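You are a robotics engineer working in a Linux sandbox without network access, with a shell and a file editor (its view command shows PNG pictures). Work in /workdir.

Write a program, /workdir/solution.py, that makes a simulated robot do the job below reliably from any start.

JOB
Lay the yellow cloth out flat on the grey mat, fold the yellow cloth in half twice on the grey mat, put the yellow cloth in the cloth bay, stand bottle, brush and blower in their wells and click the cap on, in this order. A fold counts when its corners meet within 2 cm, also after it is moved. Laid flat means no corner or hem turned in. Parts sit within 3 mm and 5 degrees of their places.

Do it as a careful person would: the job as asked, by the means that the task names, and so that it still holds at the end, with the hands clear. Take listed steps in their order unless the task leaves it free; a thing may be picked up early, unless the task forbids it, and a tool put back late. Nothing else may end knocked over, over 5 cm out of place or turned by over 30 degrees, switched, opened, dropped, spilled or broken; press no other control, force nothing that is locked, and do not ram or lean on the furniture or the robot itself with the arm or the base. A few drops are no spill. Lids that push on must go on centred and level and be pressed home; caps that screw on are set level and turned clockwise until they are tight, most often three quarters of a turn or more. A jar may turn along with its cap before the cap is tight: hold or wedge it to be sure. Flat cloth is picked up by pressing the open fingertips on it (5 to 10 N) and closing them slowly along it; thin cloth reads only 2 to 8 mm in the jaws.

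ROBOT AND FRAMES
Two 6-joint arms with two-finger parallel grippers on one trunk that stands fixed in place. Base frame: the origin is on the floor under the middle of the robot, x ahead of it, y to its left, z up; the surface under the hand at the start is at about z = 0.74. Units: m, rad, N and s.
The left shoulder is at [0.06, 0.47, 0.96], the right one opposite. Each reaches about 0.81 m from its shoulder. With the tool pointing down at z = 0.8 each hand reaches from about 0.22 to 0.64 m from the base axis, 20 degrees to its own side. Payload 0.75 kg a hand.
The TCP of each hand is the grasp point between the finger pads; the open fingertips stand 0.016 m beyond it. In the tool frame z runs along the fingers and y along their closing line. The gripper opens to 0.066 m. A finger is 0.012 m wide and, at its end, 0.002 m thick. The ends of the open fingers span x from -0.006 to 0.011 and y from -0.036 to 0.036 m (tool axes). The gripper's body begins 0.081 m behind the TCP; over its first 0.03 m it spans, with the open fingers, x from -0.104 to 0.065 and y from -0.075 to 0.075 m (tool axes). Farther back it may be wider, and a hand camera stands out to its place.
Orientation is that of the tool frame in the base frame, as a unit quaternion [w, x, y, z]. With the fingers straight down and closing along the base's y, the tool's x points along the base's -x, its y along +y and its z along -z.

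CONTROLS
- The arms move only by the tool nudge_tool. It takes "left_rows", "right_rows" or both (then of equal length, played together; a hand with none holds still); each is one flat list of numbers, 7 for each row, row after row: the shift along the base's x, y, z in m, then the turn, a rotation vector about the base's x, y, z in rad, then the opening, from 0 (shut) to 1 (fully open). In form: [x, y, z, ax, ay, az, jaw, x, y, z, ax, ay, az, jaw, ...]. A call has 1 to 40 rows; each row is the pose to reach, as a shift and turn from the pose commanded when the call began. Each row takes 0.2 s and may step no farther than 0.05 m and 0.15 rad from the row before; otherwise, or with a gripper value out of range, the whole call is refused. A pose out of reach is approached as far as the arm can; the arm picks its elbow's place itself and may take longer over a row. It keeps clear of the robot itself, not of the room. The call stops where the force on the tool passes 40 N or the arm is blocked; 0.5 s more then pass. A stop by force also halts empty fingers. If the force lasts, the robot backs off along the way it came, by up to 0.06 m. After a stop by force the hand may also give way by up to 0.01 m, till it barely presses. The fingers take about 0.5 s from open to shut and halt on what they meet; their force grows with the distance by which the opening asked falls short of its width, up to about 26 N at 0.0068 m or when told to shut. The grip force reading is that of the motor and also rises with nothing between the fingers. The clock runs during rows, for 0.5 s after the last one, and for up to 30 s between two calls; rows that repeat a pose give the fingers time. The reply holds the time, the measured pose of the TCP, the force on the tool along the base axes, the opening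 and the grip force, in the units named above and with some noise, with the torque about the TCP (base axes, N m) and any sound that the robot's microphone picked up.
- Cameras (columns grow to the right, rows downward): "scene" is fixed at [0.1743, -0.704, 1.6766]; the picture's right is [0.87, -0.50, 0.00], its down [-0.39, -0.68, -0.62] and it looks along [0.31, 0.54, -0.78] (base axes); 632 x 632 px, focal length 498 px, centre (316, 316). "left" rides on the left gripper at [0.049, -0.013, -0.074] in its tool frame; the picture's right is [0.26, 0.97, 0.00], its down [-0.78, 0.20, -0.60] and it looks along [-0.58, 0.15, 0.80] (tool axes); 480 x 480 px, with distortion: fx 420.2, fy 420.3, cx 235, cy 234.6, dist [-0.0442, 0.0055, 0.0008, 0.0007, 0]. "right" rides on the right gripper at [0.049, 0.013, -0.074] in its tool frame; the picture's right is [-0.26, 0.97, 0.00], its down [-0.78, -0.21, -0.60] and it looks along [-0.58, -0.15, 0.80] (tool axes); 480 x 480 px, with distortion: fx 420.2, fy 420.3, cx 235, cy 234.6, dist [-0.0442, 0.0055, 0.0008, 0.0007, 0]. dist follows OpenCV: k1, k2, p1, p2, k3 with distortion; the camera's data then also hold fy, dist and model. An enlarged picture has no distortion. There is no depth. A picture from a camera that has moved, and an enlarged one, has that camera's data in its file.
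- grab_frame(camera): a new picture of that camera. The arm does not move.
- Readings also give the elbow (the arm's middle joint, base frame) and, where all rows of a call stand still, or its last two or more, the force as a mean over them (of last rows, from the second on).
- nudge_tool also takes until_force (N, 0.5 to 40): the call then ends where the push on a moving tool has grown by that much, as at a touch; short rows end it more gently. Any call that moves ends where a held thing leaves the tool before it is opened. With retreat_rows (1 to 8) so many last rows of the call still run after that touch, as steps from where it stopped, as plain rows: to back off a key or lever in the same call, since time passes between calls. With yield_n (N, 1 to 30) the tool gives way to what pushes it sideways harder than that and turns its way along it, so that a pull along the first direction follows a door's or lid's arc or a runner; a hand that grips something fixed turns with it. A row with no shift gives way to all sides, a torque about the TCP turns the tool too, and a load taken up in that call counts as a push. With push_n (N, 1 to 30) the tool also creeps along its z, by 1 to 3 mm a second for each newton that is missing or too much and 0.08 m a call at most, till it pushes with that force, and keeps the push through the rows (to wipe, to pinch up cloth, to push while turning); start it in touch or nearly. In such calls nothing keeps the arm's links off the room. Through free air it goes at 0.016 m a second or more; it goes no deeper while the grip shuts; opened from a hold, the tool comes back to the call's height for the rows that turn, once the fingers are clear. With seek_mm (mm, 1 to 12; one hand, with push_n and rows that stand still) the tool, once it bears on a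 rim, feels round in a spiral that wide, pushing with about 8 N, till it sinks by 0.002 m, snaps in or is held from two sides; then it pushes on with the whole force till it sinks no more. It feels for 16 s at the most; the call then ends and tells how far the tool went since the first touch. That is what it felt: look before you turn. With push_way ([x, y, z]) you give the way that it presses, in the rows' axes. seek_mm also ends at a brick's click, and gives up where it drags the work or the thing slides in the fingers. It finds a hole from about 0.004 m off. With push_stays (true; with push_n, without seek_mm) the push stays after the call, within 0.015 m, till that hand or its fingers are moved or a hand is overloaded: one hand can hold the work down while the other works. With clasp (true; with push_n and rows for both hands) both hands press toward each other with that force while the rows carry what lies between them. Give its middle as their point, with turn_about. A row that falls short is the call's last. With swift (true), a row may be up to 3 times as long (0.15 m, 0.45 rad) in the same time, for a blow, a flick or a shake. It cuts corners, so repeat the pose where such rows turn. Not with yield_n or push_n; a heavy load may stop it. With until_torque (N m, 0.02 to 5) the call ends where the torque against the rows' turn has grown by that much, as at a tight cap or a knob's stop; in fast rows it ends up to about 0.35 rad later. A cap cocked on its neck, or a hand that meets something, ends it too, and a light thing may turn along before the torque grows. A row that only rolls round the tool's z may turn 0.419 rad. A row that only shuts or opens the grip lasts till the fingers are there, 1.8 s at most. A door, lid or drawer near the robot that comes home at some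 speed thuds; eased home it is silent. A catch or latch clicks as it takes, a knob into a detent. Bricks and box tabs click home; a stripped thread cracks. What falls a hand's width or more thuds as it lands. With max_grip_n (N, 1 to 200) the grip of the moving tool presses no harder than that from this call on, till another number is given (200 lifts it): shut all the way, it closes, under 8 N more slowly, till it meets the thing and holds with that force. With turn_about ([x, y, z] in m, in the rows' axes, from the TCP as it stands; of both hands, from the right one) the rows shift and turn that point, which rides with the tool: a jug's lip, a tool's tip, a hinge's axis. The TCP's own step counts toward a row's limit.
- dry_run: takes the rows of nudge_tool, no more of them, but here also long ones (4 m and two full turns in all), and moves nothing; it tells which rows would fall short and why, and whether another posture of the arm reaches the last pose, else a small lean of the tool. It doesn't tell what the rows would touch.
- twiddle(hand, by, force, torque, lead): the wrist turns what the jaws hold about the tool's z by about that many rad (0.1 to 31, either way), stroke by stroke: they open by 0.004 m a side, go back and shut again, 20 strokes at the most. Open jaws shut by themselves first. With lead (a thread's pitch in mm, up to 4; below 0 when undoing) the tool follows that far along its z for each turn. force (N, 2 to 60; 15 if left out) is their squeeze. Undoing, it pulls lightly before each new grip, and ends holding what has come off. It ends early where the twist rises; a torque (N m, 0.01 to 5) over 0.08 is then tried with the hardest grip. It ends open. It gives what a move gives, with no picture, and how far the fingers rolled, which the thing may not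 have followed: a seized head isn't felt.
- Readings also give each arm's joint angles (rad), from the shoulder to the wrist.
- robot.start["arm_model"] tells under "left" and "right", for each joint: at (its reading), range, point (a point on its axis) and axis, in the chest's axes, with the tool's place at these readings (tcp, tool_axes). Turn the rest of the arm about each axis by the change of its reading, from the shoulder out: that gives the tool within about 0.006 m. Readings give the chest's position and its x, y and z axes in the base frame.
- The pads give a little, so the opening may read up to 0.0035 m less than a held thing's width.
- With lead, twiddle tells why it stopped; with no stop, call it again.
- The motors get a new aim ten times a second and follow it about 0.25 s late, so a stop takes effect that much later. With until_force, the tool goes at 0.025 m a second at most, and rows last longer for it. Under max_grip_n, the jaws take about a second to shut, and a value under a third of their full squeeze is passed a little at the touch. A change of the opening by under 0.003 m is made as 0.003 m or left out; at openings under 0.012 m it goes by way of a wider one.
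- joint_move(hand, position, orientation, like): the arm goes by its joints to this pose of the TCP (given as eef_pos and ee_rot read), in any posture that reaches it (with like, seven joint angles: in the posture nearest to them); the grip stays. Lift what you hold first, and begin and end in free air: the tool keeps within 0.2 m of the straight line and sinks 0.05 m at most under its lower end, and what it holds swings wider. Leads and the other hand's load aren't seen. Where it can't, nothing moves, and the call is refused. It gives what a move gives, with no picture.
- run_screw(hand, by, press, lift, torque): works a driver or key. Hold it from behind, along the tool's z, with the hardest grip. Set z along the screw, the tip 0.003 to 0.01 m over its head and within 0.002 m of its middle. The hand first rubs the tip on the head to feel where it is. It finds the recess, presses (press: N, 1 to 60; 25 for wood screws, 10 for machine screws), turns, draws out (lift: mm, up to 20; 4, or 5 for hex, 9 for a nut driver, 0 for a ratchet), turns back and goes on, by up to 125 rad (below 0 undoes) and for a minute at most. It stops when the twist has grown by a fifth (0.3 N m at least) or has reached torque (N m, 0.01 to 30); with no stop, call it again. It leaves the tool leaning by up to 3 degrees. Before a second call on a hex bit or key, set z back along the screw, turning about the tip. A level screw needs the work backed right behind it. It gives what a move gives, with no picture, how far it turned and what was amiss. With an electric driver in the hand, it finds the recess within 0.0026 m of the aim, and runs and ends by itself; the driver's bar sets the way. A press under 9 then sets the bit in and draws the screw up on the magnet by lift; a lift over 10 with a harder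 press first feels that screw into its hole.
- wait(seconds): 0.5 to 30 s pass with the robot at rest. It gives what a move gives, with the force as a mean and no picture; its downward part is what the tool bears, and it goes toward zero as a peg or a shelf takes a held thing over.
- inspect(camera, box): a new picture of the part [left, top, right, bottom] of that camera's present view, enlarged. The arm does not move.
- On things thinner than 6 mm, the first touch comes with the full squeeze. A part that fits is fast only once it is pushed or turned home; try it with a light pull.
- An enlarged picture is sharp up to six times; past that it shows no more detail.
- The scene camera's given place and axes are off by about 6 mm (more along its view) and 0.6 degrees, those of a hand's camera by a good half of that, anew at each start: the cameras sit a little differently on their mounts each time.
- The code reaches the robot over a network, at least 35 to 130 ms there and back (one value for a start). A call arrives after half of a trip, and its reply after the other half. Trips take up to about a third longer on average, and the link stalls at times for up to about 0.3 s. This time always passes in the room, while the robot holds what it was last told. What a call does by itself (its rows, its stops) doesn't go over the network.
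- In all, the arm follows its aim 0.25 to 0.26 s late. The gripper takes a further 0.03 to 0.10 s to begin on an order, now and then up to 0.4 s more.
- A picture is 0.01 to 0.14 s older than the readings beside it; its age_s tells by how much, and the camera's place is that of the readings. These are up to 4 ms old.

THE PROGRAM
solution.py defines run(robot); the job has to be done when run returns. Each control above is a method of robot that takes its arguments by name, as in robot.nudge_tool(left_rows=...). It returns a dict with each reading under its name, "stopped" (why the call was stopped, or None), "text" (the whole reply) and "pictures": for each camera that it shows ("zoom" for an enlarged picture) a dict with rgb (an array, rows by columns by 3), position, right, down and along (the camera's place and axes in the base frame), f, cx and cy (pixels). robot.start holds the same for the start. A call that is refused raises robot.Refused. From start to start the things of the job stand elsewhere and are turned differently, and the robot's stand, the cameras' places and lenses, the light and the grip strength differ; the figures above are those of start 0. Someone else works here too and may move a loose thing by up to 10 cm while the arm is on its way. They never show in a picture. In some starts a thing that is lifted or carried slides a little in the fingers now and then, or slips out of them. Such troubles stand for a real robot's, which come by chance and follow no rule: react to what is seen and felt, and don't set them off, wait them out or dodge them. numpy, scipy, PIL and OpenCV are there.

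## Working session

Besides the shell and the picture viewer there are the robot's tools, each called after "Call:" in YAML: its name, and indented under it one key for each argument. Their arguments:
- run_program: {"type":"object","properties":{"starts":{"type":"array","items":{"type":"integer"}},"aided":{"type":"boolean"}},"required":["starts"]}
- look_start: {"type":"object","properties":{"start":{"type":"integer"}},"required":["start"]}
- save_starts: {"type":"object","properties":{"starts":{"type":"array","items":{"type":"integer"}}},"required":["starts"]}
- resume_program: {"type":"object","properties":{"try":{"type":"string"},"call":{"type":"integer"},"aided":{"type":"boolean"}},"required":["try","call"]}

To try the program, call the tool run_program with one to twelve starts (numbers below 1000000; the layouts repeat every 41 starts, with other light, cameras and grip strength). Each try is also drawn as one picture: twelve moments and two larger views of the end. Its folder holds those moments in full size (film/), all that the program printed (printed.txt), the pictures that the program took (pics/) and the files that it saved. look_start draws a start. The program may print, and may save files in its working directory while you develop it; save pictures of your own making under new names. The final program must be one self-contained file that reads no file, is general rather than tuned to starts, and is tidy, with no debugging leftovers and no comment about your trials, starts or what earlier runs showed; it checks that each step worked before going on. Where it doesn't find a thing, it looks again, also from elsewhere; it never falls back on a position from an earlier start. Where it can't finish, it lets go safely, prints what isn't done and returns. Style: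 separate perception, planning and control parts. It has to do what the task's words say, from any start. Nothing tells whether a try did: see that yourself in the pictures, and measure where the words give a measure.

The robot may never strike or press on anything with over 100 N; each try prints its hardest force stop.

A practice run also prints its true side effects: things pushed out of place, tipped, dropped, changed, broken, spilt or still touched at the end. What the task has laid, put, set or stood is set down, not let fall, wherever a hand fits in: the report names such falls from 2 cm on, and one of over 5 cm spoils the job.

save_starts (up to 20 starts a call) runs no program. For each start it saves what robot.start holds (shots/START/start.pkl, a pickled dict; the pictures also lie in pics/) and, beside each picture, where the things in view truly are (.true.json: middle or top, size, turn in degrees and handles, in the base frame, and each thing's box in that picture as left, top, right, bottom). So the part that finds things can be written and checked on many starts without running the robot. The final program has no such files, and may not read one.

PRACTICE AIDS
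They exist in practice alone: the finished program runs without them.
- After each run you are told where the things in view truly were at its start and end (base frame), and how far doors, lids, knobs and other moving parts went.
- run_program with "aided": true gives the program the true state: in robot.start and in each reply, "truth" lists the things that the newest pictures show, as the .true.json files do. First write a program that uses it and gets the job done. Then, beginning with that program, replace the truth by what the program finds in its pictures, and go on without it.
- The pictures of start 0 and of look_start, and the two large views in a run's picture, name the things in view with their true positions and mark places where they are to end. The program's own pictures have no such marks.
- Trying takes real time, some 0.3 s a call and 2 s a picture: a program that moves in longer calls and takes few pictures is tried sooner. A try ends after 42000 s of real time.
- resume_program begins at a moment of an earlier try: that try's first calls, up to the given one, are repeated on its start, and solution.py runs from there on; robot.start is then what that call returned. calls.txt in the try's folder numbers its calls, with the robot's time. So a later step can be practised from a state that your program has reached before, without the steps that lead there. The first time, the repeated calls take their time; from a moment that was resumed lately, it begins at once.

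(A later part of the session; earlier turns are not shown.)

```bash
cd /workdir; cat src/c_calib.py
```

```text
# ======================================================================================================
# Perception: pictures and calibration
# ======================================================================================================
# Colours as (log R/G, log B/G, log G); only differences between them are used, so light and cast drop out.
COLOURS = {"table": (-0.24, 0.19, 0.0), "mat": (-0.055, 0.025, -0.33), "board": (-0.43, -0.17, -0.2),
           "board side": (-0.05, -0.2, -0.6), "case": (-0.2, 0.35, -0.75), "block": (-0.045, 0.045, 0.0),
           "block side": (-0.045, 0.045, -0.45), "well": (-0.07, 0.08, -0.95)}
COLOUR_SPREAD = np.array([0.09, 0.09, 0.42])


def sample(image, pixels, outside=9.0):
    pixels = np.asarray(pixels, np.float32)
    flat = pixels.reshape(-1, 2)
    width = 4096
    padded = np.zeros((-(-max(len(flat), 1) // width) * width, 2), np.float32)
    padded[:len(flat)] = flat
    values = cv2.remap(image, padded.reshape(-1, width, 2), None, cv2.INTER_LINEAR,
                       borderMode=cv2.BORDER_CONSTANT, borderValue=(outside,) * 4)
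    return values.reshape((-1,) + image.shape[2:])[:len(flat)].reshape(pixels.shape[:-1] + image.shape[2:])


def fill(image, polygon, value):
    cv2.fillPoly(image, [np.round(np.clip(polygon, -3000, 3000) * 16).astype(np.int32)], value, shift=4)


class View:
    """A picture with its camera. `pose` is the camera's true pose as far as it is known."""

    def __init__(self, camera, picture, joints, opening):
        self.camera, self.rgb, self.joints, self.opening = camera, picture["rgb"], joints, opening
        axes = np.column_stack([picture["right"], picture["down"], picture["along"]])
        self.read = Pose(picture["position"], Rotation.from_matrix(axes).as_matrix())
        self.pose = self.read
        self.focal = np.array([picture["f"], picture.get("fy", picture["f"])], float)
        self.centre = np.array([picture["cx"], picture["cy"]], float)
        self.dist = np.array(picture.get("dist", np.zeros(5)), float)
        self.size = np.array(self.rgb.shape[1::-1])

    def colours(self, blur=0.7):
        logs = np.log(cv2.GaussianBlur(self.rgb.astype(np.float32), (0, 0), blur) + 4)
        return np.dstack([logs[..., 0] - logs[..., 1], logs[..., 2] - logs[..., 1], logs[..., 1]])

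    def project(self, points, pose=None):
        pose = pose or self.pose
        local = (np.asarray(points) - pose.p) @ pose.r
        xy = np.clip(local[..., :2] / np.maximum(local[..., 2:], 1e-3), -2, 2)
        x, y, k = xy[..., 0], xy[..., 1], self.dist
        r2 = x * x + y * y
        gain = 1 + r2 * (k[0] + r2 * (k[1] + r2 * k[4]))
        return self.centre + self.focal * np.stack([x * gain + 2 * k[2] * x * y + k[3] * (r2 + 2 * x * x),
                                                    y * gain + k[2] * (r2 + 2 * y * y) + 2 * k[3] * x * y], -1)

    def rays(self, pixels):
        pixels = np.asarray(pixels, float)
        matrix = np.array([[self.focal[0], 0, self.centre[0]], [0, self.focal[1], self.centre[1]], [0, 0, 1]])
        xy = cv2.undistortPoints(pixels.reshape(-1, 1, 2), matrix, self.dist).reshape(pixels.shape)
        return unit(at_height(xy, 1.0) @ self.pose.r.T)

    def on_plane(self, pixels, z):
        rays = self.rays(pixels)
        return self.pose.p + rays * ((z - self.pose.p[2]) / np.minimum(rays[..., 2], -1e-3))[..., None]

    def shows(self, points, margin=0):
        pixels = self.project(points)
        ahead = (np.asarray(points) - self.pose.p) @ self.pose.r[:, 2] > 0.03
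        return ahead & np.all((pixels >= margin) & (pixels <= self.size - 1 - margin), -1)

    def edge_normals(self, points, tangents, pose=None):
        pixels = self.project(points, pose)
        along = unit(self.project(points + 1e-3 * unit(tangents), pose) - pixels)
        return pixels, np.column_stack([-along[:, 1], along[:, 0]])

    def sharpen(self, pixels, normals):
        """Move edge pixels along their normals to the middle of the colour step."""
        steps = np.arange(-2.5, 2.6, 0.25)
        image = cv2.GaussianBlur(self.rgb.astype(np.float32), (0, 0), 0.6)
        lines = sample(image, pixels[:, None] + steps[:, None] * normals[:, None])
        change = lines[:, -3:].mean(1) - lines[:, :3].mean(1)
        slope = np.maximum(((lines[:, 2:] - lines[:, :-2]) * change[:, None]).sum(-1), 0) ** 2 + 1e-6
        return pixels + normals * np.clip(slope @ steps[1:-1] / slope.sum(1), -1, 1)[:, None]


def rectangle(box, z):
    x0, x1, y0, y1 = box
    return np.array([[x0, y0, z], [x1, y0, z], [x1, y1, z], [x0, y1, z]])


def circle(x, y, radius, z, n=24):
    angles = np.linspace(0, 2 * np.pi, n, endpoint=False)
    return np.column_stack([x + radius * np.cos(angles), y + radius * np.sin(angles), np.full(n, z)])


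def outline_points(polygon, step):
    """Points along a closed polygon, and its direction at each."""
    points, tangents = [], []
    for a, b in zip(polygon, np.roll(polygon, -1, 0)):
        n = max(1, int(norm(b - a) / step))
        points.append(a + (np.arange(n)[:, None] + 0.5) / n * (b - a))
        tangents.append(np.tile(b - a, (n, 1)))
    return np.vstack(points), np.vstack(tangents)


def fixture_faces(name, eye):
    """The faces of the mat or of the case on its board that are seen from `eye`, back to front."""
    if name == "mat":
        return [(rectangle((-MAT_HALF, MAT_HALF) * 2, TABLE + 0.0005), "mat")]
    faces = []
    for box, foot, top, colour, side in ((BOARD_BOX, TABLE, BOARD_TOP, "board", "board side"),
                                         (CASE_BOX, BOARD_TOP, CASE_TOP, "case", "case")):
        rim = rectangle(box, top)
        for a, b in zip(rim, np.roll(rim, -1, 0)):
            if np.cross(b - a, UP) @ (eye - a) > 0:
                faces.append((np.array([a, b, at_height(b, foot), at_height(a, foot)]), side))
        faces.append((rim, colour))
    block = rectangle(BLOCK_BOX, CASE_TOP)
    if eye[0] < BLOCK_BOX[0]:
        faces.append((np.vstack([block[[0, 3]], at_height(block[[3, 0]], BAY_FLOOR)]), "block side"))
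    faces.append((block, "block"))
    return faces + [(circle(*well, CASE_TOP), "well") for well in WELLS.values()]


def fixture_edges(view, pose, fixtures, gap):
    """The fixtures' edges as a camera at `pose` should see them: points, directions, colour steps, weights, owners."""
    border = 120
    faces = [(frame(polygon), colour, owner) for owner, (name, frame) in enumerate(fixtures.items())
             for polygon, colour in fixture_faces(name, frame.inv()(pose.p))]
    labels = np.zeros(view.size[::-1] + 2 * border, np.uint8)
    for index, (polygon, _, _) in enumerate(faces):
        bent = np.vstack([np.linspace(a, b, 6) for a, b in zip(polygon, np.roll(polygon, -1, 0))])
        fill(labels, view.project(bent, pose) + border, index + 1)
    colours = np.array([COLOURS["table"]] + [COLOURS[colour] for _, colour, _ in faces])
    found = []
    for index, (polygon, colour, owner) in enumerate(faces):
        if colour in ("case", "block side"):
            continue
        points, tangents = outline_points(polygon, 0.006 if colour in ("block", "well") else 0.01)
        pixels, normals = view.edge_normals(points, tangents, pose)
        keep = ((points - pose.p) @ pose.r[:, 2] > 0.05) & np.all((pixels > -110) & (pixels < view.size + 110), 1)
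        sides = [labels[tuple(np.round(pixels[keep] + border + s * gap * normals[keep]).astype(int).T[::-1])]
                 for s in (1, -1)]
        step = colours[sides[0]] - colours[sides[1]]
        seen = (np.maximum(*sides) == index + 1) & np.any(step != 0, 1)
        weight = 0.3 if colour.startswith("board") else 1.0
        found.append((points[keep][seen], tangents[keep][seen], step[seen], np.full(seen.sum(), weight),
                      np.full(seen.sum(), owner)))
    return [np.concatenate(column) for column in zip(*found)]


def step_match(seen, expected):
    return np.exp(-0.5 * (((seen - expected) / COLOUR_SPREAD) ** 2).sum(-1))


def find_steps(colours, pixels, normals, expected, reach):
    """Search along the normals for the expected colour steps. Gives the pixels, and which were found."""
    offsets = np.arange(-reach - 3, reach + 3.1, 0.5)
    lines = sample(colours, pixels[:, None] + offsets[:, None] * normals[:, None])
    expected = expected[:, None]
    weights = expected / COLOUR_SPREAD ** 2
    slope = ((lines[:, 6:-2] - lines[:, 2:-6]) * weights).sum(-1) / (weights * expected).sum(-1)
    fitting = np.where(step_match(lines[:, 8:] - lines[:, :-8], expected) > 0.1, slope, 0)
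    rows, best = np.arange(len(pixels)), fitting[:, 2:-2].argmax(1) + 2
    before, peak, after = slope[rows, best - 2], slope[rows, best], slope[rows, best + 2]
    found = (fitting[rows, best] > 0.3) & (peak >= before) & (peak >= after)
    shift = offsets[4:-4][best] + np.clip((before - after) / (2 * (before - 2 * peak + after) - 1e-9), -1, 1)
    return pixels + shift[:, None] * normals, found


def aim_roughly(view, pose, fixtures, reach, rolls):
    """Turn the camera's pose so that the fixtures' edges fall near those in the picture."""
    colours = view.colours(1.5)
    points, tangents, expected = (column[::2] for column in fixture_edges(view, pose, fixtures, 4)[:3])
    grid = np.arange(-reach, reach + 1, 4)
    shifts = np.stack(np.meshgrid(grid, grid), -1).reshape(-1, 1, 2)
    best_score, best = 0.0, pose
    for roll in rolls:
        rolled = Pose(pose.p, pose.r @ rot_z(roll))
        pixels, normals = view.edge_normals(points, tangents, rolled)
        seen = sample(colours, pixels + shifts + 4 * normals) - sample(colours, pixels + shifts - 4 * normals)
        scores = np.maximum(0, step_match(seen, expected) - 1.5 * step_match(0, expected)).sum(1)
        if scores.max() > best_score:
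            du, dv = shifts[scores.argmax(), 0] / view.focal
            best_score, best = scores.max(), Pose(pose.p, rolled.r @ rot_exp([dv, -du, 0]))
    return best


def nudged(pose, by):
    return Pose(pose.p + by[:3], pose.r @ rot_exp(by[3:6]))


def numeric_jacobian(function, size, step=1e-5):
    value = function(np.zeros(size))
    return value, np.column_stack([(function(step * e) - value) / step for e in np.eye(size)])


class Calibration:
    """Both arms' errors, the scene camera's error and the places of mat and case, fitted to all pictures."""
    SLOTS = {"left": slice(0, 18), "right": slice(18, 36), "scene": slice(36, 42)}
    FIXTURES = slice(42, 48)
    PRIOR = np.concatenate([ArmModel.PRIOR, ArmModel.PRIOR, [0.007] * 3, [0.008] * 3, [0.03, 0.03, 0.1] * 2])
    UNSTEADINESS = np.array([3e-4] * 3 + [7e-4] * 3)  # of a single picture's pose, beyond the model

    def __init__(self, mat, case):
        """mat and case: rough (x, y, yaw)."""
        self.rough = np.concatenate([mat, case])
        self.sightings, self.finger_sightings = [], []
        self.covariance = np.diag(self.PRIOR ** 2)
        self.adopt(np.zeros(48))

    def adopt(self, errors):
        self.errors = errors
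        self.arm = {hand: ArmModel(hand, errors[self.SLOTS[hand]]) for hand in HANDS}
        self.fixtures = self.frames(errors[self.FIXTURES])
        self.mat, self.case = self.fixtures["mat"], self.fixtures["case"]

    def frames(self, errors):
        places = (self.rough + errors).reshape(2, 3)
        return {name: Pose([x, y, 0], rot_z(yaw)) for name, (x, y, yaw) in zip(("mat", "case"), places)}

    def camera_pose(self, view):
        if view.camera == "scene":
            return nudged(view.read, self.errors[self.SLOTS["scene"]])
        arm = self.arm[view.camera]
        return arm.true_tool(view.joints[view.camera], view.read @ CAMERA_MOUNT[view.camera].inv()) @ arm.mount

    def pose_jacobian(self, view, pose):
        """How the camera's pose and the fixtures' places follow from the errors."""
        jacobian = np.zeros((12, 48))
        jacobian[6:, self.FIXTURES] = np.eye(6)
        own = jacobian[:6, self.SLOTS[view.camera]]
        if view.camera == "scene":
            own[:] = np.eye(6)
            return jacobian
        arm = self.arm[view.camera]
        axes, points, tool = arm_frames(view.camera, view.joints[view.camera] + arm.zeros)
        axes, points = np.vstack([np.eye(3), axes]), np.vstack([points[[0, 0, 0]], points])
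        own[:3, :3], own[:3, 12:15], own[3:, 15:18] = np.eye(3), tool.r, np.eye(3)
        own[:3, 3:12], own[3:, 3:12] = np.cross(axes, pose.p - points).T, (axes @ pose.r).T
        return jacobian

    def edge_residuals(self, view, pose, places, edges):
        """Pixel residuals of found edges, and their Jacobian for the camera's pose and the fixtures' places."""
        local, owners, pixels, normals, weights = edges

        def residuals(by):
            mat, case = self.frames(places + by[6:]).values()
            points = np.where(owners[:, None] == 0, mat(local), case(local))
            return weights * ((view.project(points, nudged(pose, by)) - pixels) * normals).sum(1)
        return numeric_jacobian(residuals, 12)

    def register(self, view):
        """Fit the fixtures to a picture. Gives the fitted pose and places with their information, or None."""
        start = self.camera_pose(view)
        jacobian = self.pose_jacobian(view, start)
        spread = jacobian @ self.covariance @ jacobian.T + np.diag(np.r_[3 * self.UNSTEADINESS, [1e-4] * 6] ** 2)
        relative = np.sqrt(np.diag(spread))
        pose, places, colours = start, self.errors[self.FIXTURES].copy(), view.colours()
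        rough = relative[3:6].max() > 0.007
        if rough:
            rolls = np.radians([-6, -4, -2, 0, 2, 4, 6] if relative[5] > 0.015 else [0])
            pose = aim_roughly(view, pose, self.fixtures, 72 if relative[3:6].max() > 0.015 else 32, rolls)
        stiffness = np.linalg.inv(spread)
        for reach in (14, 10, 6, 3, 2) if rough else (8, 4, 2):
            fixtures = self.frames(places)
            points, tangents, expected, weights, owners = fixture_edges(view, pose, fixtures, 2.5)
            pixels, normals = view.edge_normals(points, tangents, pose)
            pixels, found = find_steps(colours, pixels, normals, expected, reach)
            if found.sum() < 30:
                return None
            if reach <= 3:
                pixels = view.sharpen(pixels, normals)
            local = np.where(owners[:, None] == 0, fixtures["mat"].inv()(points), fixtures["case"].inv()(points))
            edges = [column[found] for column in (local, owners, pixels, normals, weights)]
            scale = max(0.5, reach / 5)
            for _ in range(3):
                residuals, slopes = self.edge_residuals(view, pose, places, edges)
                trust = 1 / (scale ** 2 + residuals ** 2)
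                information = slopes.T @ (trust[:, None] * slopes)
                drift = np.r_[pose.p - start.p, rot_log(start.r.T @ pose.r), places - self.errors[self.FIXTURES]]
                step = -np.linalg.solve(information + stiffness, slopes.T @ (trust * residuals) + stiffness @ drift)
                pose, places = nudged(pose, step), places + step[6:]
        if np.median(np.abs(residuals)) > 0.4 or drift @ stiffness @ drift > 60:
            return None
        slack = np.diag(np.r_[self.UNSTEADINESS, [0] * 6] ** 2)
        return pose, places, np.linalg.solve(np.eye(12) + information @ slack, information)

    def add(self, view):
        """Learn from a picture of the fixtures, and give it its best pose."""
        fit = self.register(view)
        if fit is not None:
            self.sightings.append((view, *fit))
            self.solve()
        view.pose = self.camera_pose(view)
        return fit is not None

    def add_fingers(self, view):
        """Learn where a hand's camera sits from the outline of its open fingers."""
        points, tangents = [], []
        for side in (1, -1):
            for a, b, n in ((0, 1, 24), (1, 2, 8), (3, 4, 20)):
                points.append(np.linspace(FINGER[a], FINGER[b], n + 4)[2:-2] * [1, side, 1])
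                tangents.append(np.tile((FINGER[a] - FINGER[b]) * [1, side, 1] * side, (n, 1)))
        points, tangents = np.vstack(points), np.vstack(tangents)
        grey = cv2.GaussianBlur(view.rgb.astype(np.float32).mean(2), (0, 0), 0.8)
        prior, mount = ArmModel.PRIOR[12:], CAMERA_MOUNT[view.camera]
        errors = self.errors[self.SLOTS[view.camera]][12:].copy()
        for reach in (34, 24, 12, 6, 3):
            pixels, normals = view.edge_normals(points, tangents, nudged(mount, errors))
            offsets = np.arange(-reach - 2, reach + 2.1, 0.5)
            lines = sample(grey, pixels[:, None] + offsets[:, None] * normals[:, None], np.nan)
            rise = np.nan_to_num(lines[:, 4:] - lines[:, :-4])
            best = (rise / (np.nan_to_num(lines[:, :-4], nan=255) + 10) ** 2).argmax(1)
            found = rise[np.arange(len(best)), best] > 8
            pixels = pixels + normals * offsets[2:-2][best][:, None]
            for _ in range(2):
                pixels = view.sharpen(pixels, normals)
            scale = max(0.5, reach / 6)
            for _ in range(4):
                residuals, slopes = numeric_jacobian(
                    lambda by: ((view.project(points, nudged(mount, errors + by)) - pixels) * normals).sum(1), 6)
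                trust = found / (scale ** 2 + residuals ** 2) / 8
                information = slopes.T @ (trust[:, None] * slopes)
                errors -= np.linalg.solve(information + np.diag(prior ** -2.0),
                                          slopes.T @ (trust * residuals) + errors / prior ** 2)
        if (found & (np.abs(residuals) < 0.7)).sum() >= 50:
            self.finger_sightings.append((view.camera, errors, information))
            self.solve()

    def solve(self):
        for _ in range(3):
            normal, gradient = np.diag(self.PRIOR ** -2.0), self.errors / self.PRIOR ** 2
            for view, fitted, places, information in self.sightings:
                pose = self.camera_pose(view)
                jacobian = self.pose_jacobian(view, pose)
                miss = np.r_[pose.p - fitted.p, rot_log(fitted.r.T @ pose.r), self.errors[self.FIXTURES] - places]
                trust = 1.0 if view is self.sightings[-1][0] else 1 / (1 + miss @ information @ miss / 30)
                normal = normal + trust * jacobian.T @ information @ jacobian
                gradient = gradient + trust * jacobian.T @ information @ miss
            for hand, errors, information in self.finger_sightings:
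                slot = slice(self.SLOTS[hand].start + 12, self.SLOTS[hand].stop)
                normal[slot, slot] += information
                gradient[slot] += information @ (self.errors[slot] - errors)
            self.covariance = np.linalg.inv(normal)
            self.adopt(self.errors - self.covariance @ gradient)
        for view, *_ in self.sightings:
            view.pose = self.camera_pose(view)

    def doubt(self, hand, point):
        """The standard error of the hand's place near a point, relative to the case."""
        q = self.arm[hand].joints(Pose(point, tool_turn(bearing(point - SHOULDER[hand]), 0.3)))
        if q is None:
            return np.inf
        axes, points, _ = arm_frames(hand, q)
        axes, points = np.vstack([np.eye(3), axes]), np.vstack([points[[0, 0, 0]], points])
        jacobian = np.zeros((3, 48))
        jacobian[:, self.SLOTS[hand]][:, :12] = np.hstack([np.eye(3), np.cross(axes, point - points).T])
        jacobian[:, 45:48] = -np.column_stack([np.eye(3)[:, :2], np.cross(UP, point - self.case.p)])
        return np.sqrt(np.trace(jacobian @ self.covariance @ jacobian.T))


def robot_mask(view, arms):
    """Pixels that the robot itself may cover."""
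    mask = np.zeros(view.size[::-1], np.uint8)
    for hand in HANDS:
        if hand == view.camera:
            tool = view.pose @ arms[hand].mount.inv()
            inward = np.array([0, (JAW_SPAN - view.opening[hand]) / 2 + 0.001, 0])
            hull = np.vstack([FINGER + [0, 0, 0.002], [[0.035, 0.036, -0.05], [0.035, 0.08, -0.06],
                                                       [-0.03, 0.037, -0.06], [-0.03, 0.08, -0.06]]]) - inward
            for side in (1, -1):
                points = hull * [1, side, 1]
                pairs = np.linspace(points[:, None], points[None], 8).reshape(-1, 3)
                pairs = tool(pairs)[(tool(pairs) - view.pose.p) @ view.pose.r[:, 2] > 0.01]
                fill(mask, cv2.convexHull(view.project(pairs).astype(np.float32))[:, 0], 1)
            mask = cv2.dilate(mask, np.ones((5, 5), np.uint8))
            continue
        for centre, radius in zip(*robot_balls(arms[hand], view.joints[hand])):
            depth = (centre - view.pose.p) @ view.pose.r[:, 2]
            if depth > 0.05:
                pixel = tuple(int(v) for v in np.clip(view.project(centre), -5000, 5000))
                cv2.circle(mask, pixel, int(1.1 * radius * view.focal[0] / depth) + 2, 1, -1)
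    return mask > 0


# Balls (x, y, z, radius) that cover a gripper, in its tool frame.
GRIPPER_BALLS = np.array(
    [[0.004, y, 0.006, 0.011] for y in (-0.034, -0.017, 0, 0.017, 0.034)]
    + [[0.002, y, -0.015, 0.016] for y in (-0.038, 0, 0.038)] + [[0, y, -0.045, 0.024] for y in (-0.044, 0, 0.044)]
    + [[0, y, -0.088, 0.032] for y in (-0.05, 0, 0.05)] + [[0.047, y, -0.09, 0.02] for y in (-0.013, 0.013)]
    + [[-0.045, 0, -0.11, 0.028], [-0.078, -0.012, -0.108, 0.028], [-0.078, 0.012, -0.108, 0.028],
       [0, 0, -0.13, 0.042], [0, 0, -0.165, 0.04]])
FINGER_BALLS = 11  # so many of them, the first, cover the fingers


def robot_balls(arm, q):
    """Centres and radii of balls that cover an arm; the gripper's come first."""
    _, points, tool = arm_frames(arm.hand, q + arm.zeros)
    shoulder, elbow, wrist = points[0], points[2], points[3]
    centres = np.vstack([tool(GRIPPER_BALLS[:, :3]), np.linspace(wrist, elbow, 8), np.linspace(elbow, shoulder, 8),
                         shoulder - np.outer([0.06, 0.12], UP)])
    return arm.base(centres), np.r_[GRIPPER_BALLS[:, 3], [0.045] * 8, [0.05] * 8, 0.08, 0.11]


def table_colour(colours):
    """The commonest bluish colour among samples from the table's plane."""
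    bluish = colours[(colours[:, 1] - colours[:, 0] > 0.15) & (colours[:, 1] > -0.05) & (colours[:, 2] < 8)]
    bluish = bluish[::max(1, len(bluish) // 1500)]
    if len(bluish) < 20:
        return None
    bluish = bluish[bluish[:, 2] > np.percentile(bluish[:, 2], 90) - 0.55]
    near = norm(bluish[:, None, :2] - bluish[None, :, :2]) < 0.05
    return np.median(bluish[near[near.sum(1).argmax()]], 0)


def find_fixtures(views, arms):
    """Rough (x, y, yaw) of the mat and the case from pictures, by matching top views; None if either is not seen."""
    cell, corner, shape = 0.01, np.array([-0.1, -1.1]), (120, 190)
    ground = at_height(corner + cell * np.stack(np.indices(shape), -1), BOARD_TOP)
    names = ("table", "mat", "board", "case")
    votes = np.zeros(shape + (len(names),), np.float32)
    seen = np.zeros(shape, np.float32)
    for view in views:
        pixels = view.project(ground)
        clear = view.shows(ground) & (sample(robot_mask(view, arms).astype(np.float32), pixels) < 0.5)
        clear &= ground[..., 0] > PLATFORM_FRONT
        colours = sample(view.colours(1.2), pixels)
        table = table_colour(colours[clear])
        if table is None:
            continue
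        for k, name in enumerate(names):
            miss = (colours - table - np.subtract(COLOURS[name], COLOURS["table"])) / [0.08, 0.08, 0.35]
            votes[..., k] += clear * np.exp(-0.5 * (miss ** 2).sum(-1))
        seen += clear
    votes /= np.maximum(seen, 1)[..., None]
    local = at_height(cell * (np.stack(np.indices((59, 59)), -1) - 29), 0.0)
    places = []
    for name, yaws in (("mat", np.arange(-45, 45, 3)), ("case", np.arange(-180, 180, 4))):
        best = (0.0, None)
        for yaw in np.radians(yaws):
            x, y = (local @ rot_z(yaw))[..., :2].transpose(2, 0, 1)

            def inside(box, grow=0.0):
                return (x > box[0] - grow) & (x < box[1] + grow) & (y > box[2] - grow) & (y < box[3] + grow)
            pattern = np.zeros(local.shape[:2] + (len(names),), np.float32)
            if name == "mat":
                box = (-MAT_HALF, MAT_HALF) * 2
                pattern[inside(box, 0.03)], pattern[inside(box)] = (1, -1, 0, 0), (-1, 1, -1, -1)
            else:
                pattern[inside(BOARD_BOX, 0.02)], pattern[inside(BOARD_BOX)] = (0.3, 0, -1, 0), (-1, -1, 2, -1)
                pattern[inside(CASE_BOX)], pattern[inside(BLOCK_BOX)] = (-0.5, -0.5, -2, 2), (-0.5, 1, -1, -1)
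            scores = cv2.matchTemplate(votes, pattern, cv2.TM_CCORR) / np.maximum(pattern, 0).sum()
            if scores.max() > best[0]:
                index = np.array(np.unravel_index(scores.argmax(), scores.shape))
                best = (scores.max(), np.r_[corner + cell * (index + 29), yaw])
        if best[0] < 0.1:
            return None
        places.append(best[1])
    return places
```

```bash
cd /workdir; cat src/d_cloth.py src/k_plan.py
```

```text
# ======================================================================================================
# Perception: the leaflet and the cloth
# ======================================================================================================
def ground_grid(corner, shape, cell, z):
    return at_height(np.asarray(corner) + cell * np.stack(np.indices(shape), -1), z)


def top_view(view, ground, arms):
    """The colours that a picture has at these points, and where it shows them unhidden by the robot."""
    pixels = view.project(ground)
    clear = view.shows(ground, 2) & (sample(robot_mask(view, arms).astype(np.float32), pixels) < 0.01)
    return sample(view.colours(), pixels), clear


def find_leaflet(views, calibration):
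    """The frame at the middle of the leaflet's foot, with x into the leaflet; None if it is not seen."""
    cell, corner, shape = 0.005, np.array([-0.05, -0.6]), (120, 240)
    ground = calibration.mat(ground_grid(corner, shape, cell, TABLE))
    white, seen = np.zeros(shape, np.float32), np.zeros(shape, np.float32)
    for view in views:
        colours, clear = top_view(view, ground, calibration.arm)
        table = table_colour(colours[clear])
        if table is not None:
            red, blue, light = (colours - table).transpose(2, 0, 1)
            white += clear & (red > 0.1) & (blue < -0.1) & (blue > -0.6) & (light > 0.05)
            seen += clear
    white /= np.maximum(seen, 1)
    local = ground_grid(-cell * np.array([20, 52]), (41, 105), cell, 0.0)
    best = (0.25, None)
    for yaw in np.radians(np.arange(-24, 25, 1.0)):
        x, y = (local @ rot_z(yaw))[..., :2].transpose(2, 0, 1)
        pattern = np.where((x > -0.02) & (x < 0.015) & (np.abs(y) < LEAFLET_HALF + 0.03), -1.0, 0.0)
        pattern[(x > 0) & (x < 0.015) & (np.abs(y) < LEAFLET_HALF)] = 1
        scores = cv2.matchTemplate(white, pattern.astype(np.float32), cv2.TM_CCORR) / (pattern > 0).sum()
        if scores.max() > best[0]:
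            index = np.array(np.unravel_index(scores.argmax(), scores.shape))
            best = (scores.max(), calibration.mat @ Pose(at_height(corner + cell * (index + [20, 52]), 0.0), rot_z(yaw)))
    return best[1]


class Tip:
    """A point where the cloth's outline turns sharply; `angles` are taken over 12, 30 and 70 mm of the outline."""

    def __init__(self, index, point, out, angles):
        self.index, self.point, self.out, self.angles = index, point, out, angles
        near, middle, far = np.degrees(angles)
        self.square = near < 125 and abs(middle - 90) < 22 and far > 65
        sharp = np.clip((150 - near) / 45, 0.1, 1)
        self.score = sharp * np.clip((135 - middle) / 35, 0.05, 1) * np.clip((150 - far) / 50, 0.2, 1)


class Outline:
    """The cloth's outline on a level plane: what is yellow in every picture that shows it."""
    CELL, CORNER, SHAPE = 0.002, np.array([0.17, -0.75]), (360, 720)

    def __init__(self, views, calibration, z=TABLE + 0.002):
        ground = ground_grid(self.CORNER, self.SHAPE, self.CELL, z)
        on_table = calibration.mat.inv()(ground)[..., 0] > -MAT_HALF - 0.018
        seen, cloth, vivid = np.zeros(self.SHAPE, bool), on_table, np.zeros(self.SHAPE, bool)
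        for view in views:
            colours, clear = top_view(view, ground, calibration.arm)
            red, blue = colours[..., 0], colours[..., 1]
            yellow = (blue < -0.36) & (red > -0.08) & (red < 0.45)
            seen, cloth, vivid = seen | clear, cloth & (yellow | ~clear), vivid | (clear & yellow & (blue < -0.7))
        labels, count = ndimage.label(ndimage.binary_closing(cloth & seen))
        sizes = ndimage.sum(vivid, labels, np.arange(1, count + 1))
        self.found = count > 0 and sizes.max() > 25
        if not self.found:
            return
        self.mask = ndimage.binary_fill_holes(labels == sizes.argmax() + 1)
        self.area = self.mask.sum() * self.CELL ** 2
        self.centre = ground[self.mask].mean(0)
        contours = cv2.findContours(self.mask.astype(np.uint8), cv2.RETR_EXTERNAL, cv2.CHAIN_APPROX_NONE)[0]
        cells = max(contours, key=len)[:, 0, ::-1]
        rim = ndimage.gaussian_filter1d(cells.astype(float), 0.8, axis=0, mode="wrap")
        lengths = np.r_[0, np.cumsum(norm(np.diff(np.vstack([rim, rim[:1]]), axis=0)))]
        rim = resample(np.vstack([rim, rim[:1]]), np.interp(np.arange(0, lengths[-1], 1.0), lengths, np.arange(len(lengths))))
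        self.known = ~ndimage.binary_dilation(~seen, iterations=3)[tuple(np.round(rim).astype(int).T)]
        self.points = at_height(self.CORNER + self.CELL * rim, TABLE)
        self.angles = [self.inner_angles(reach) for reach in (0.012, 0.03, 0.07)]
        self.tips = self.find_tips()

    def inner_angles(self, reach):
        steps = int(round(reach / self.CELL))
        back, on = (unit(np.roll(self.points, s, 0) - self.points) for s in (steps, -steps))
        return np.arctan2(np.cross(on, back)[:, 2], (on * back).sum(1)) % (2 * np.pi), back, on

    def tip_at(self, index):
        _, back, on = self.angles[1]
        return Tip(index, self.points[index], -unit(back[index] + on[index]), [angles[0][index] for angles in self.angles])

    def find_tips(self):
        near, middle, _ = (angles[0] for angles in self.angles)
        turn = near + 0.5 * middle
        clear = ndimage.minimum_filter1d(self.known, 7, mode="wrap")
        peaks = (turn == ndimage.minimum_filter1d(turn, 17, mode="wrap")) & (near < 2.55) & (middle < 2.6) & clear
        return [self.tip_at(index) for index in np.flatnonzero(peaks)]

    def tip_near(self, point):
        """The best tip near a point, or else the nearest place on the outline."""
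        near = [tip for tip in self.tips if norm(tip.point - at_height(point, TABLE)) < 0.04]
        return max(near, key=lambda tip: tip.score) if near else self.tip_at(norm(self.points - point).argmin())

    def gaps(self):
        """The middle of each stretch of the outline that no picture showed, the longest first."""
        labels, count = ndimage.label(~self.known)
        stretches = sorted((self.points[labels == k + 1] for k in range(count)), key=len, reverse=True)
        return [stretch.mean(0) for stretch in stretches if len(stretch) > 4]

    def between(self, a, b):
        """The outline from tip a to tip b, counter-clockwise."""
        return np.roll(self.points, -a.index, 0)[:(b.index - a.index) % len(self.points) + 1]


class Sheet:
    """Four straight edges fitted to an outline. Corners: near right, far right, far left, near left."""

    def __init__(self, outline):
        points = outline.points[outline.known]
        box = at_height(cv2.boxPoints(cv2.minAreaRect(points[:, :2].astype(np.float32))), TABLE)
        corners = box[np.argsort([bearing(corner - box.mean(0)) for corner in box])]
        for _ in range(3):
            starts, ways = corners, unit(np.roll(corners, -1, 0) - corners)
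            offsets = np.einsum("nkj,kj->nk", points[:, None] - starts, np.cross(ways, UP))
            owner, lines = np.abs(offsets).argmin(1), []
            for k in range(4):
                side = points[owner == k] if (owner == k).sum() > 5 else np.roll(corners, -k, 0)[:2]
                vx, vy, x, y = cv2.fitLine((side[:, :2] * 1000).astype(np.float32), cv2.DIST_HUBER, 1.5, 0.01, 0.001)[:, 0]
                lines.append(np.cross([x / 1000, y / 1000, 1], [vx, vy, 0]))
            meetings = np.cross(np.roll(lines, 1, 0), lines)
            if np.abs(meetings[:, 2]).min() > 0.5:
                corners = at_height(meetings[:, :2] / meetings[:, 2:], TABLE)
        self.corners, self.centre = corners, corners.mean(0)
        self.sides = norm(np.roll(corners, -1, 0) - corners)  # right, far, left, near
        self.across = unit(corners[2] + corners[3] - corners[0] - corners[1])
        self.ahead = np.cross(self.across, UP)
        self.ragged = np.abs(offsets).min(1).max()  # the outline's largest departure from the edges
        self.blunt = np.array([norm(points - corner).min() for corner in corners])  # what each corner lacks

    def size_error(self, deep, wide):
        return np.abs(self.sides - [deep, wide, deep, wide]).max()


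class Square:
    """The square that the whole cloth would cover, laid along as much of the outline as it can be."""

    def __init__(self, outline, trusted=np.zeros(3)):
        """The edge that faces the direction `trusted` is preferred."""
        points, best = outline.points[outline.known] - outline.centre, (-np.inf,)
        middles = np.arange(-0.08, 0.08, 0.001)
        for yaw in np.radians(np.arange(-45, 45, 1.0)):
            axes, support, middle = rot_z(yaw).T[:2], 0.0, outline.centre
            for axis in axes:
                along = points @ axis - middles[:, None]
                beyond = np.abs(along) - CLOTH_SIDE / 2 + 0.002
                scores = (np.exp(-(beyond / 0.005) ** 2) * (1 + 0.3 * np.sign(along) * (axis @ trusted))
                          - np.clip(beyond / 0.008 - 1, 0, 1)).sum(1)
                support, middle = support + scores.max(), middle + middles[scores.argmax()] * axis
            best = max(best, (support, yaw, middle), key=lambda option: option[0])
        self.support = best[0] * outline.CELL / (4 * CLOTH_SIDE)  # the share of its rim that the outline follows
        self.pose = Pose(at_height(best[2], TABLE), rot_z(best[1]))
        self.corners = self.pose(CLOTH_SIDE / 2 * np.array([[-1, -1, 0], [1, -1, 0], [1, 1, 0], [-1, 1, 0]]))
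        self.rim = np.linspace(self.corners, np.roll(self.corners, -1, 0), 16, endpoint=False).transpose(1, 0, 2).reshape(-1, 3)
        self.lack = norm(self.rim[:, None] - outline.points).min(1)  # how far each place on the rim is from the cloth
# ======================================================================================================
# Planning: the room and paths through it
# ======================================================================================================
ARM_GAP = 0.03
LEAST_WRIST_BEND = 0.3  # nearer to straight, the wrist would have to spin
LEVEL = np.zeros(3)
AHEAD, LEFTWARD = heading(0), heading(np.pi / 2)


def box_distance(points, box, top):
    x0, x1, y0, y1 = box
    beyond = np.column_stack([np.maximum(x0 - points[:, 0], points[:, 0] - x1),
                              np.maximum(y0 - points[:, 1], points[:, 1] - y1), points[:, 2] - top])
    return norm(np.maximum(beyond, 0)) + np.minimum(beyond.max(1), 0)


def finger_points(opening):
    """Points on the edges of both fingers, in the tool frame."""
    tip = np.array([[-0.001, 0, 0.0155], [0.010, 0, 0.0155], [0.010, 0.003, 0.0155], [-0.001, 0.003, 0.0155]])
    root = np.array([[-0.022, 0.005, -0.046], [0.022, 0.005, -0.046], [0.022, 0.027, -0.046], [-0.022, 0.027, -0.046]])
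    edges = np.linspace(tip, root, 7)
    points = np.vstack([edges.reshape(-1, 3), (edges[:, 2] + edges[:, 3]) / 2]) + [0, opening / 2, 0]
    return np.vstack([points, points * [1, -1, 1]])


class Room:
    """What the arms must keep clear of: the table, the platform, the case, the leaflet and the loose parts."""

    def __init__(self, calibration):
        self.calibration = calibration
        self.parts = {}
        self.leaflet, self.leaflet_half = calibration.mat @ Pose([MAT_HALF - 0.075, 0, 0], np.eye(3)), 0.36

    def distance(self, points, skip=()):
        """How far points are from all but the table."""
        in_case, (x, y, z) = self.calibration.case.inv()(points), self.leaflet.inv()(points).T
        before = (z - TABLE) * np.sin(LEAFLET_LEAN) - x * np.cos(LEAFLET_LEAN)
        gaps = [np.maximum(before, np.maximum(z - LEAFLET_TOP, np.abs(y) - self.leaflet_half))]
        if "case" not in skip:
            to_wall = BAY_HALF - np.abs(in_case[:, :2]).max(1)
            outside = np.minimum(box_distance(in_case, CASE_BOX, CASE_TOP), box_distance(in_case, BOARD_BOX, BOARD_TOP))
            gaps.append(np.where(to_wall > 0, np.hypot(to_wall, np.maximum(z - CASE_TOP, 0)), outside))
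        gaps += [part.distance(points) for name, part in self.parts.items() if name not in skip]
        return np.min(gaps, 0)

    def clearance(self, hand, q, opening=JAW_SPAN, skip=(), load=None):
        """The arm's least gap to the room; its fingers may touch the table. `load`: balls in the tool frame."""
        arm = self.calibration.arm[hand]
        tool = arm.tool(q)
        centres, radii = (column[FINGER_BALLS:-10] for column in robot_balls(arm, q))
        gaps = [np.minimum(self.distance(centres, skip), centres[:, 2] - TABLE) - radii,
                box_distance(centres, (-1, PLATFORM_FRONT - 0.03, -1, 1), PLATFORM_TOP) - radii,
                self.distance(tool(finger_points(opening)), skip)]
        if load is not None:
            gaps.append(self.distance(tool(load[:, :3]), skip) - load[:, 3])
        return min(gap.min() for gap in gaps)

    def arms_apart(self, joints):
        (a, a_radii), (b, b_radii) = (robot_balls(self.calibration.arm[hand], joints[hand]) for hand in HANDS)
        return (norm(a[:, None] - b[None]) - a_radii[:, None] - b_radii[None]).min()

    def admits(self, hand, pose, opening, margin=0.01, joints=None, **options):
        """The joint readings for a pose that is well within reach and clear, also of the other arm's `joints`."""
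        arm = self.calibration.arm[hand]
        q = arm.joints(pose)
        farther = pose.shifted(0.016 * unit(at_height(pose.p - SHOULDER[hand], 0)))
        if q is None or q[4] < LEAST_WRIST_BEND or arm.joints(farther) is None:
            return None
        if joints is not None and self.arms_apart({**joints, hand: q}) < ARM_GAP:
            return None
        return q if self.clearance(hand, q, opening, **options) >= margin else None


def straight_path(arm, q, poses, counts=None):
    """Joint readings that take the tool from q along straight lines through the poses, or None."""
    path, last = [q], arm.tool(q)
    for k, pose in enumerate(poses):
        count = counts[k] if counts else steps_between(last, pose)
        for t in np.arange(1, count + 1) / count:
            q = arm.joints(last.towards(pose, t), path[-1])
            if q is None or np.abs(q - path[-1]).max() > 0.6:
                return None
            path.append(q)
        last = pose


def steps_between(a, b):
    shift, turn = a.gap(b)
    return int(max(shift / 0.015, turn / 0.06)) + 1


def joint_path(q, goal):
    return np.linspace(q, goal, int(np.abs(goal - q).max() / 0.04) + 2)


def stretch_paths(paths):
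    """Resample the hands' paths to one length."""
    count = max(len(path) for path in paths.values())
    return {hand: resample(path, np.linspace(0, len(path) - 1, count)) for hand, path in paths.items()}


def resample(path, places):
    return np.column_stack([np.interp(places, np.arange(len(path)), column) for column in np.transpose(path)])


def free_paths(room, hand, q, goal, opening, load=None):
    """Paths from q to the goal's joints that keep clear of the room, the shortest first."""
    arm = room.calibration.arm[hand]
    ends = [room.clearance(hand, end, opening, load=load) for end in (q, goal)]
    low = min(arm.tool(end).p[2] for end in (q, goal))
    for height in (0.0, 0.87, 0.93, 1.0, 1.07, 1.14):
        legs = []
        for end in (q, goal):
            pose = arm.tool(end)
            inward = unit(at_height(SHOULDER[hand] - pose.p, 0)) * max(0, height - pose.p[2])
            options = (straight_path(arm, end, [Pose(at_height(pose.p + share * inward, max(pose.p[2], height)), pose.r)])
                       for share in (0, 0.3, 0.7))
            legs.append(next((leg for leg in options if leg is not None), None))
        if legs[0] is None or legs[1] is None:
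            continue
        across = joint_path(legs[0][-1], legs[1][-1])
        tight = [(legs[0], min(ends[0], 0.02) - 0.004), (across, min(*ends, 0.035) - 0.003),
                 (legs[1], min(ends[1], 0.02) - 0.004)]
        if (all(room.clearance(hand, step, opening, load=load) >= margin for leg, margin in tight for step in leg)
                and all(arm.tool(step).p[2] >= max(min(low, 0.9) - 0.01, 0.83) for step in across)):
            yield np.vstack([legs[0], across[1:], legs[1][-2::-1]])


def looking_pose(hand, target, turn, distance):
    """The tool pose with this turn whose camera has the target in the free middle of its picture."""
    mount = CAMERA_MOUNT[hand]
    sight = turn @ mount.r @ unit([-0.03 * SIDE[hand], -0.14, 1])
    return Pose(target - distance * sight - turn @ mount.p, turn)


def plan_view(room, hand, target, distance, joints=None, swing=0.0, tilt=-0.3, roll=0.0, load=None):
    """Joint readings from which the hand's camera sees the target, as nearly as asked as the arm can; or None."""
    options = sorted(((abs(more) + 0.6 * abs(turn) + 5 * nearer, more, turn, nearer) for nearer in (0, 0.06, 0.12)
                      for more in (0, -0.15, 0.15, 0.3, 0.45, 0.6, 0.8, 1.0) for turn in (0, 0.4, -0.4, 0.9, -0.9)))
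    for _, more, turn, nearer in options:
        facing = bearing(target - SHOULDER[hand]) + swing + turn
        pose = looking_pose(hand, target, tool_turn(facing, tilt + more, roll), max(distance - nearer, 0.17))
        q = room.admits(hand, pose, JAW_SPAN, 0.035, joints, load=load)
        if q is not None and pose.p[2] > TABLE + 0.06:
            return q
    return None


def resting_joints(room, hand):
    return room.calibration.arm[hand].joints(Pose([0.36, -0.42 * SIDE[hand], 1.07], tool_turn(0.0)))
```

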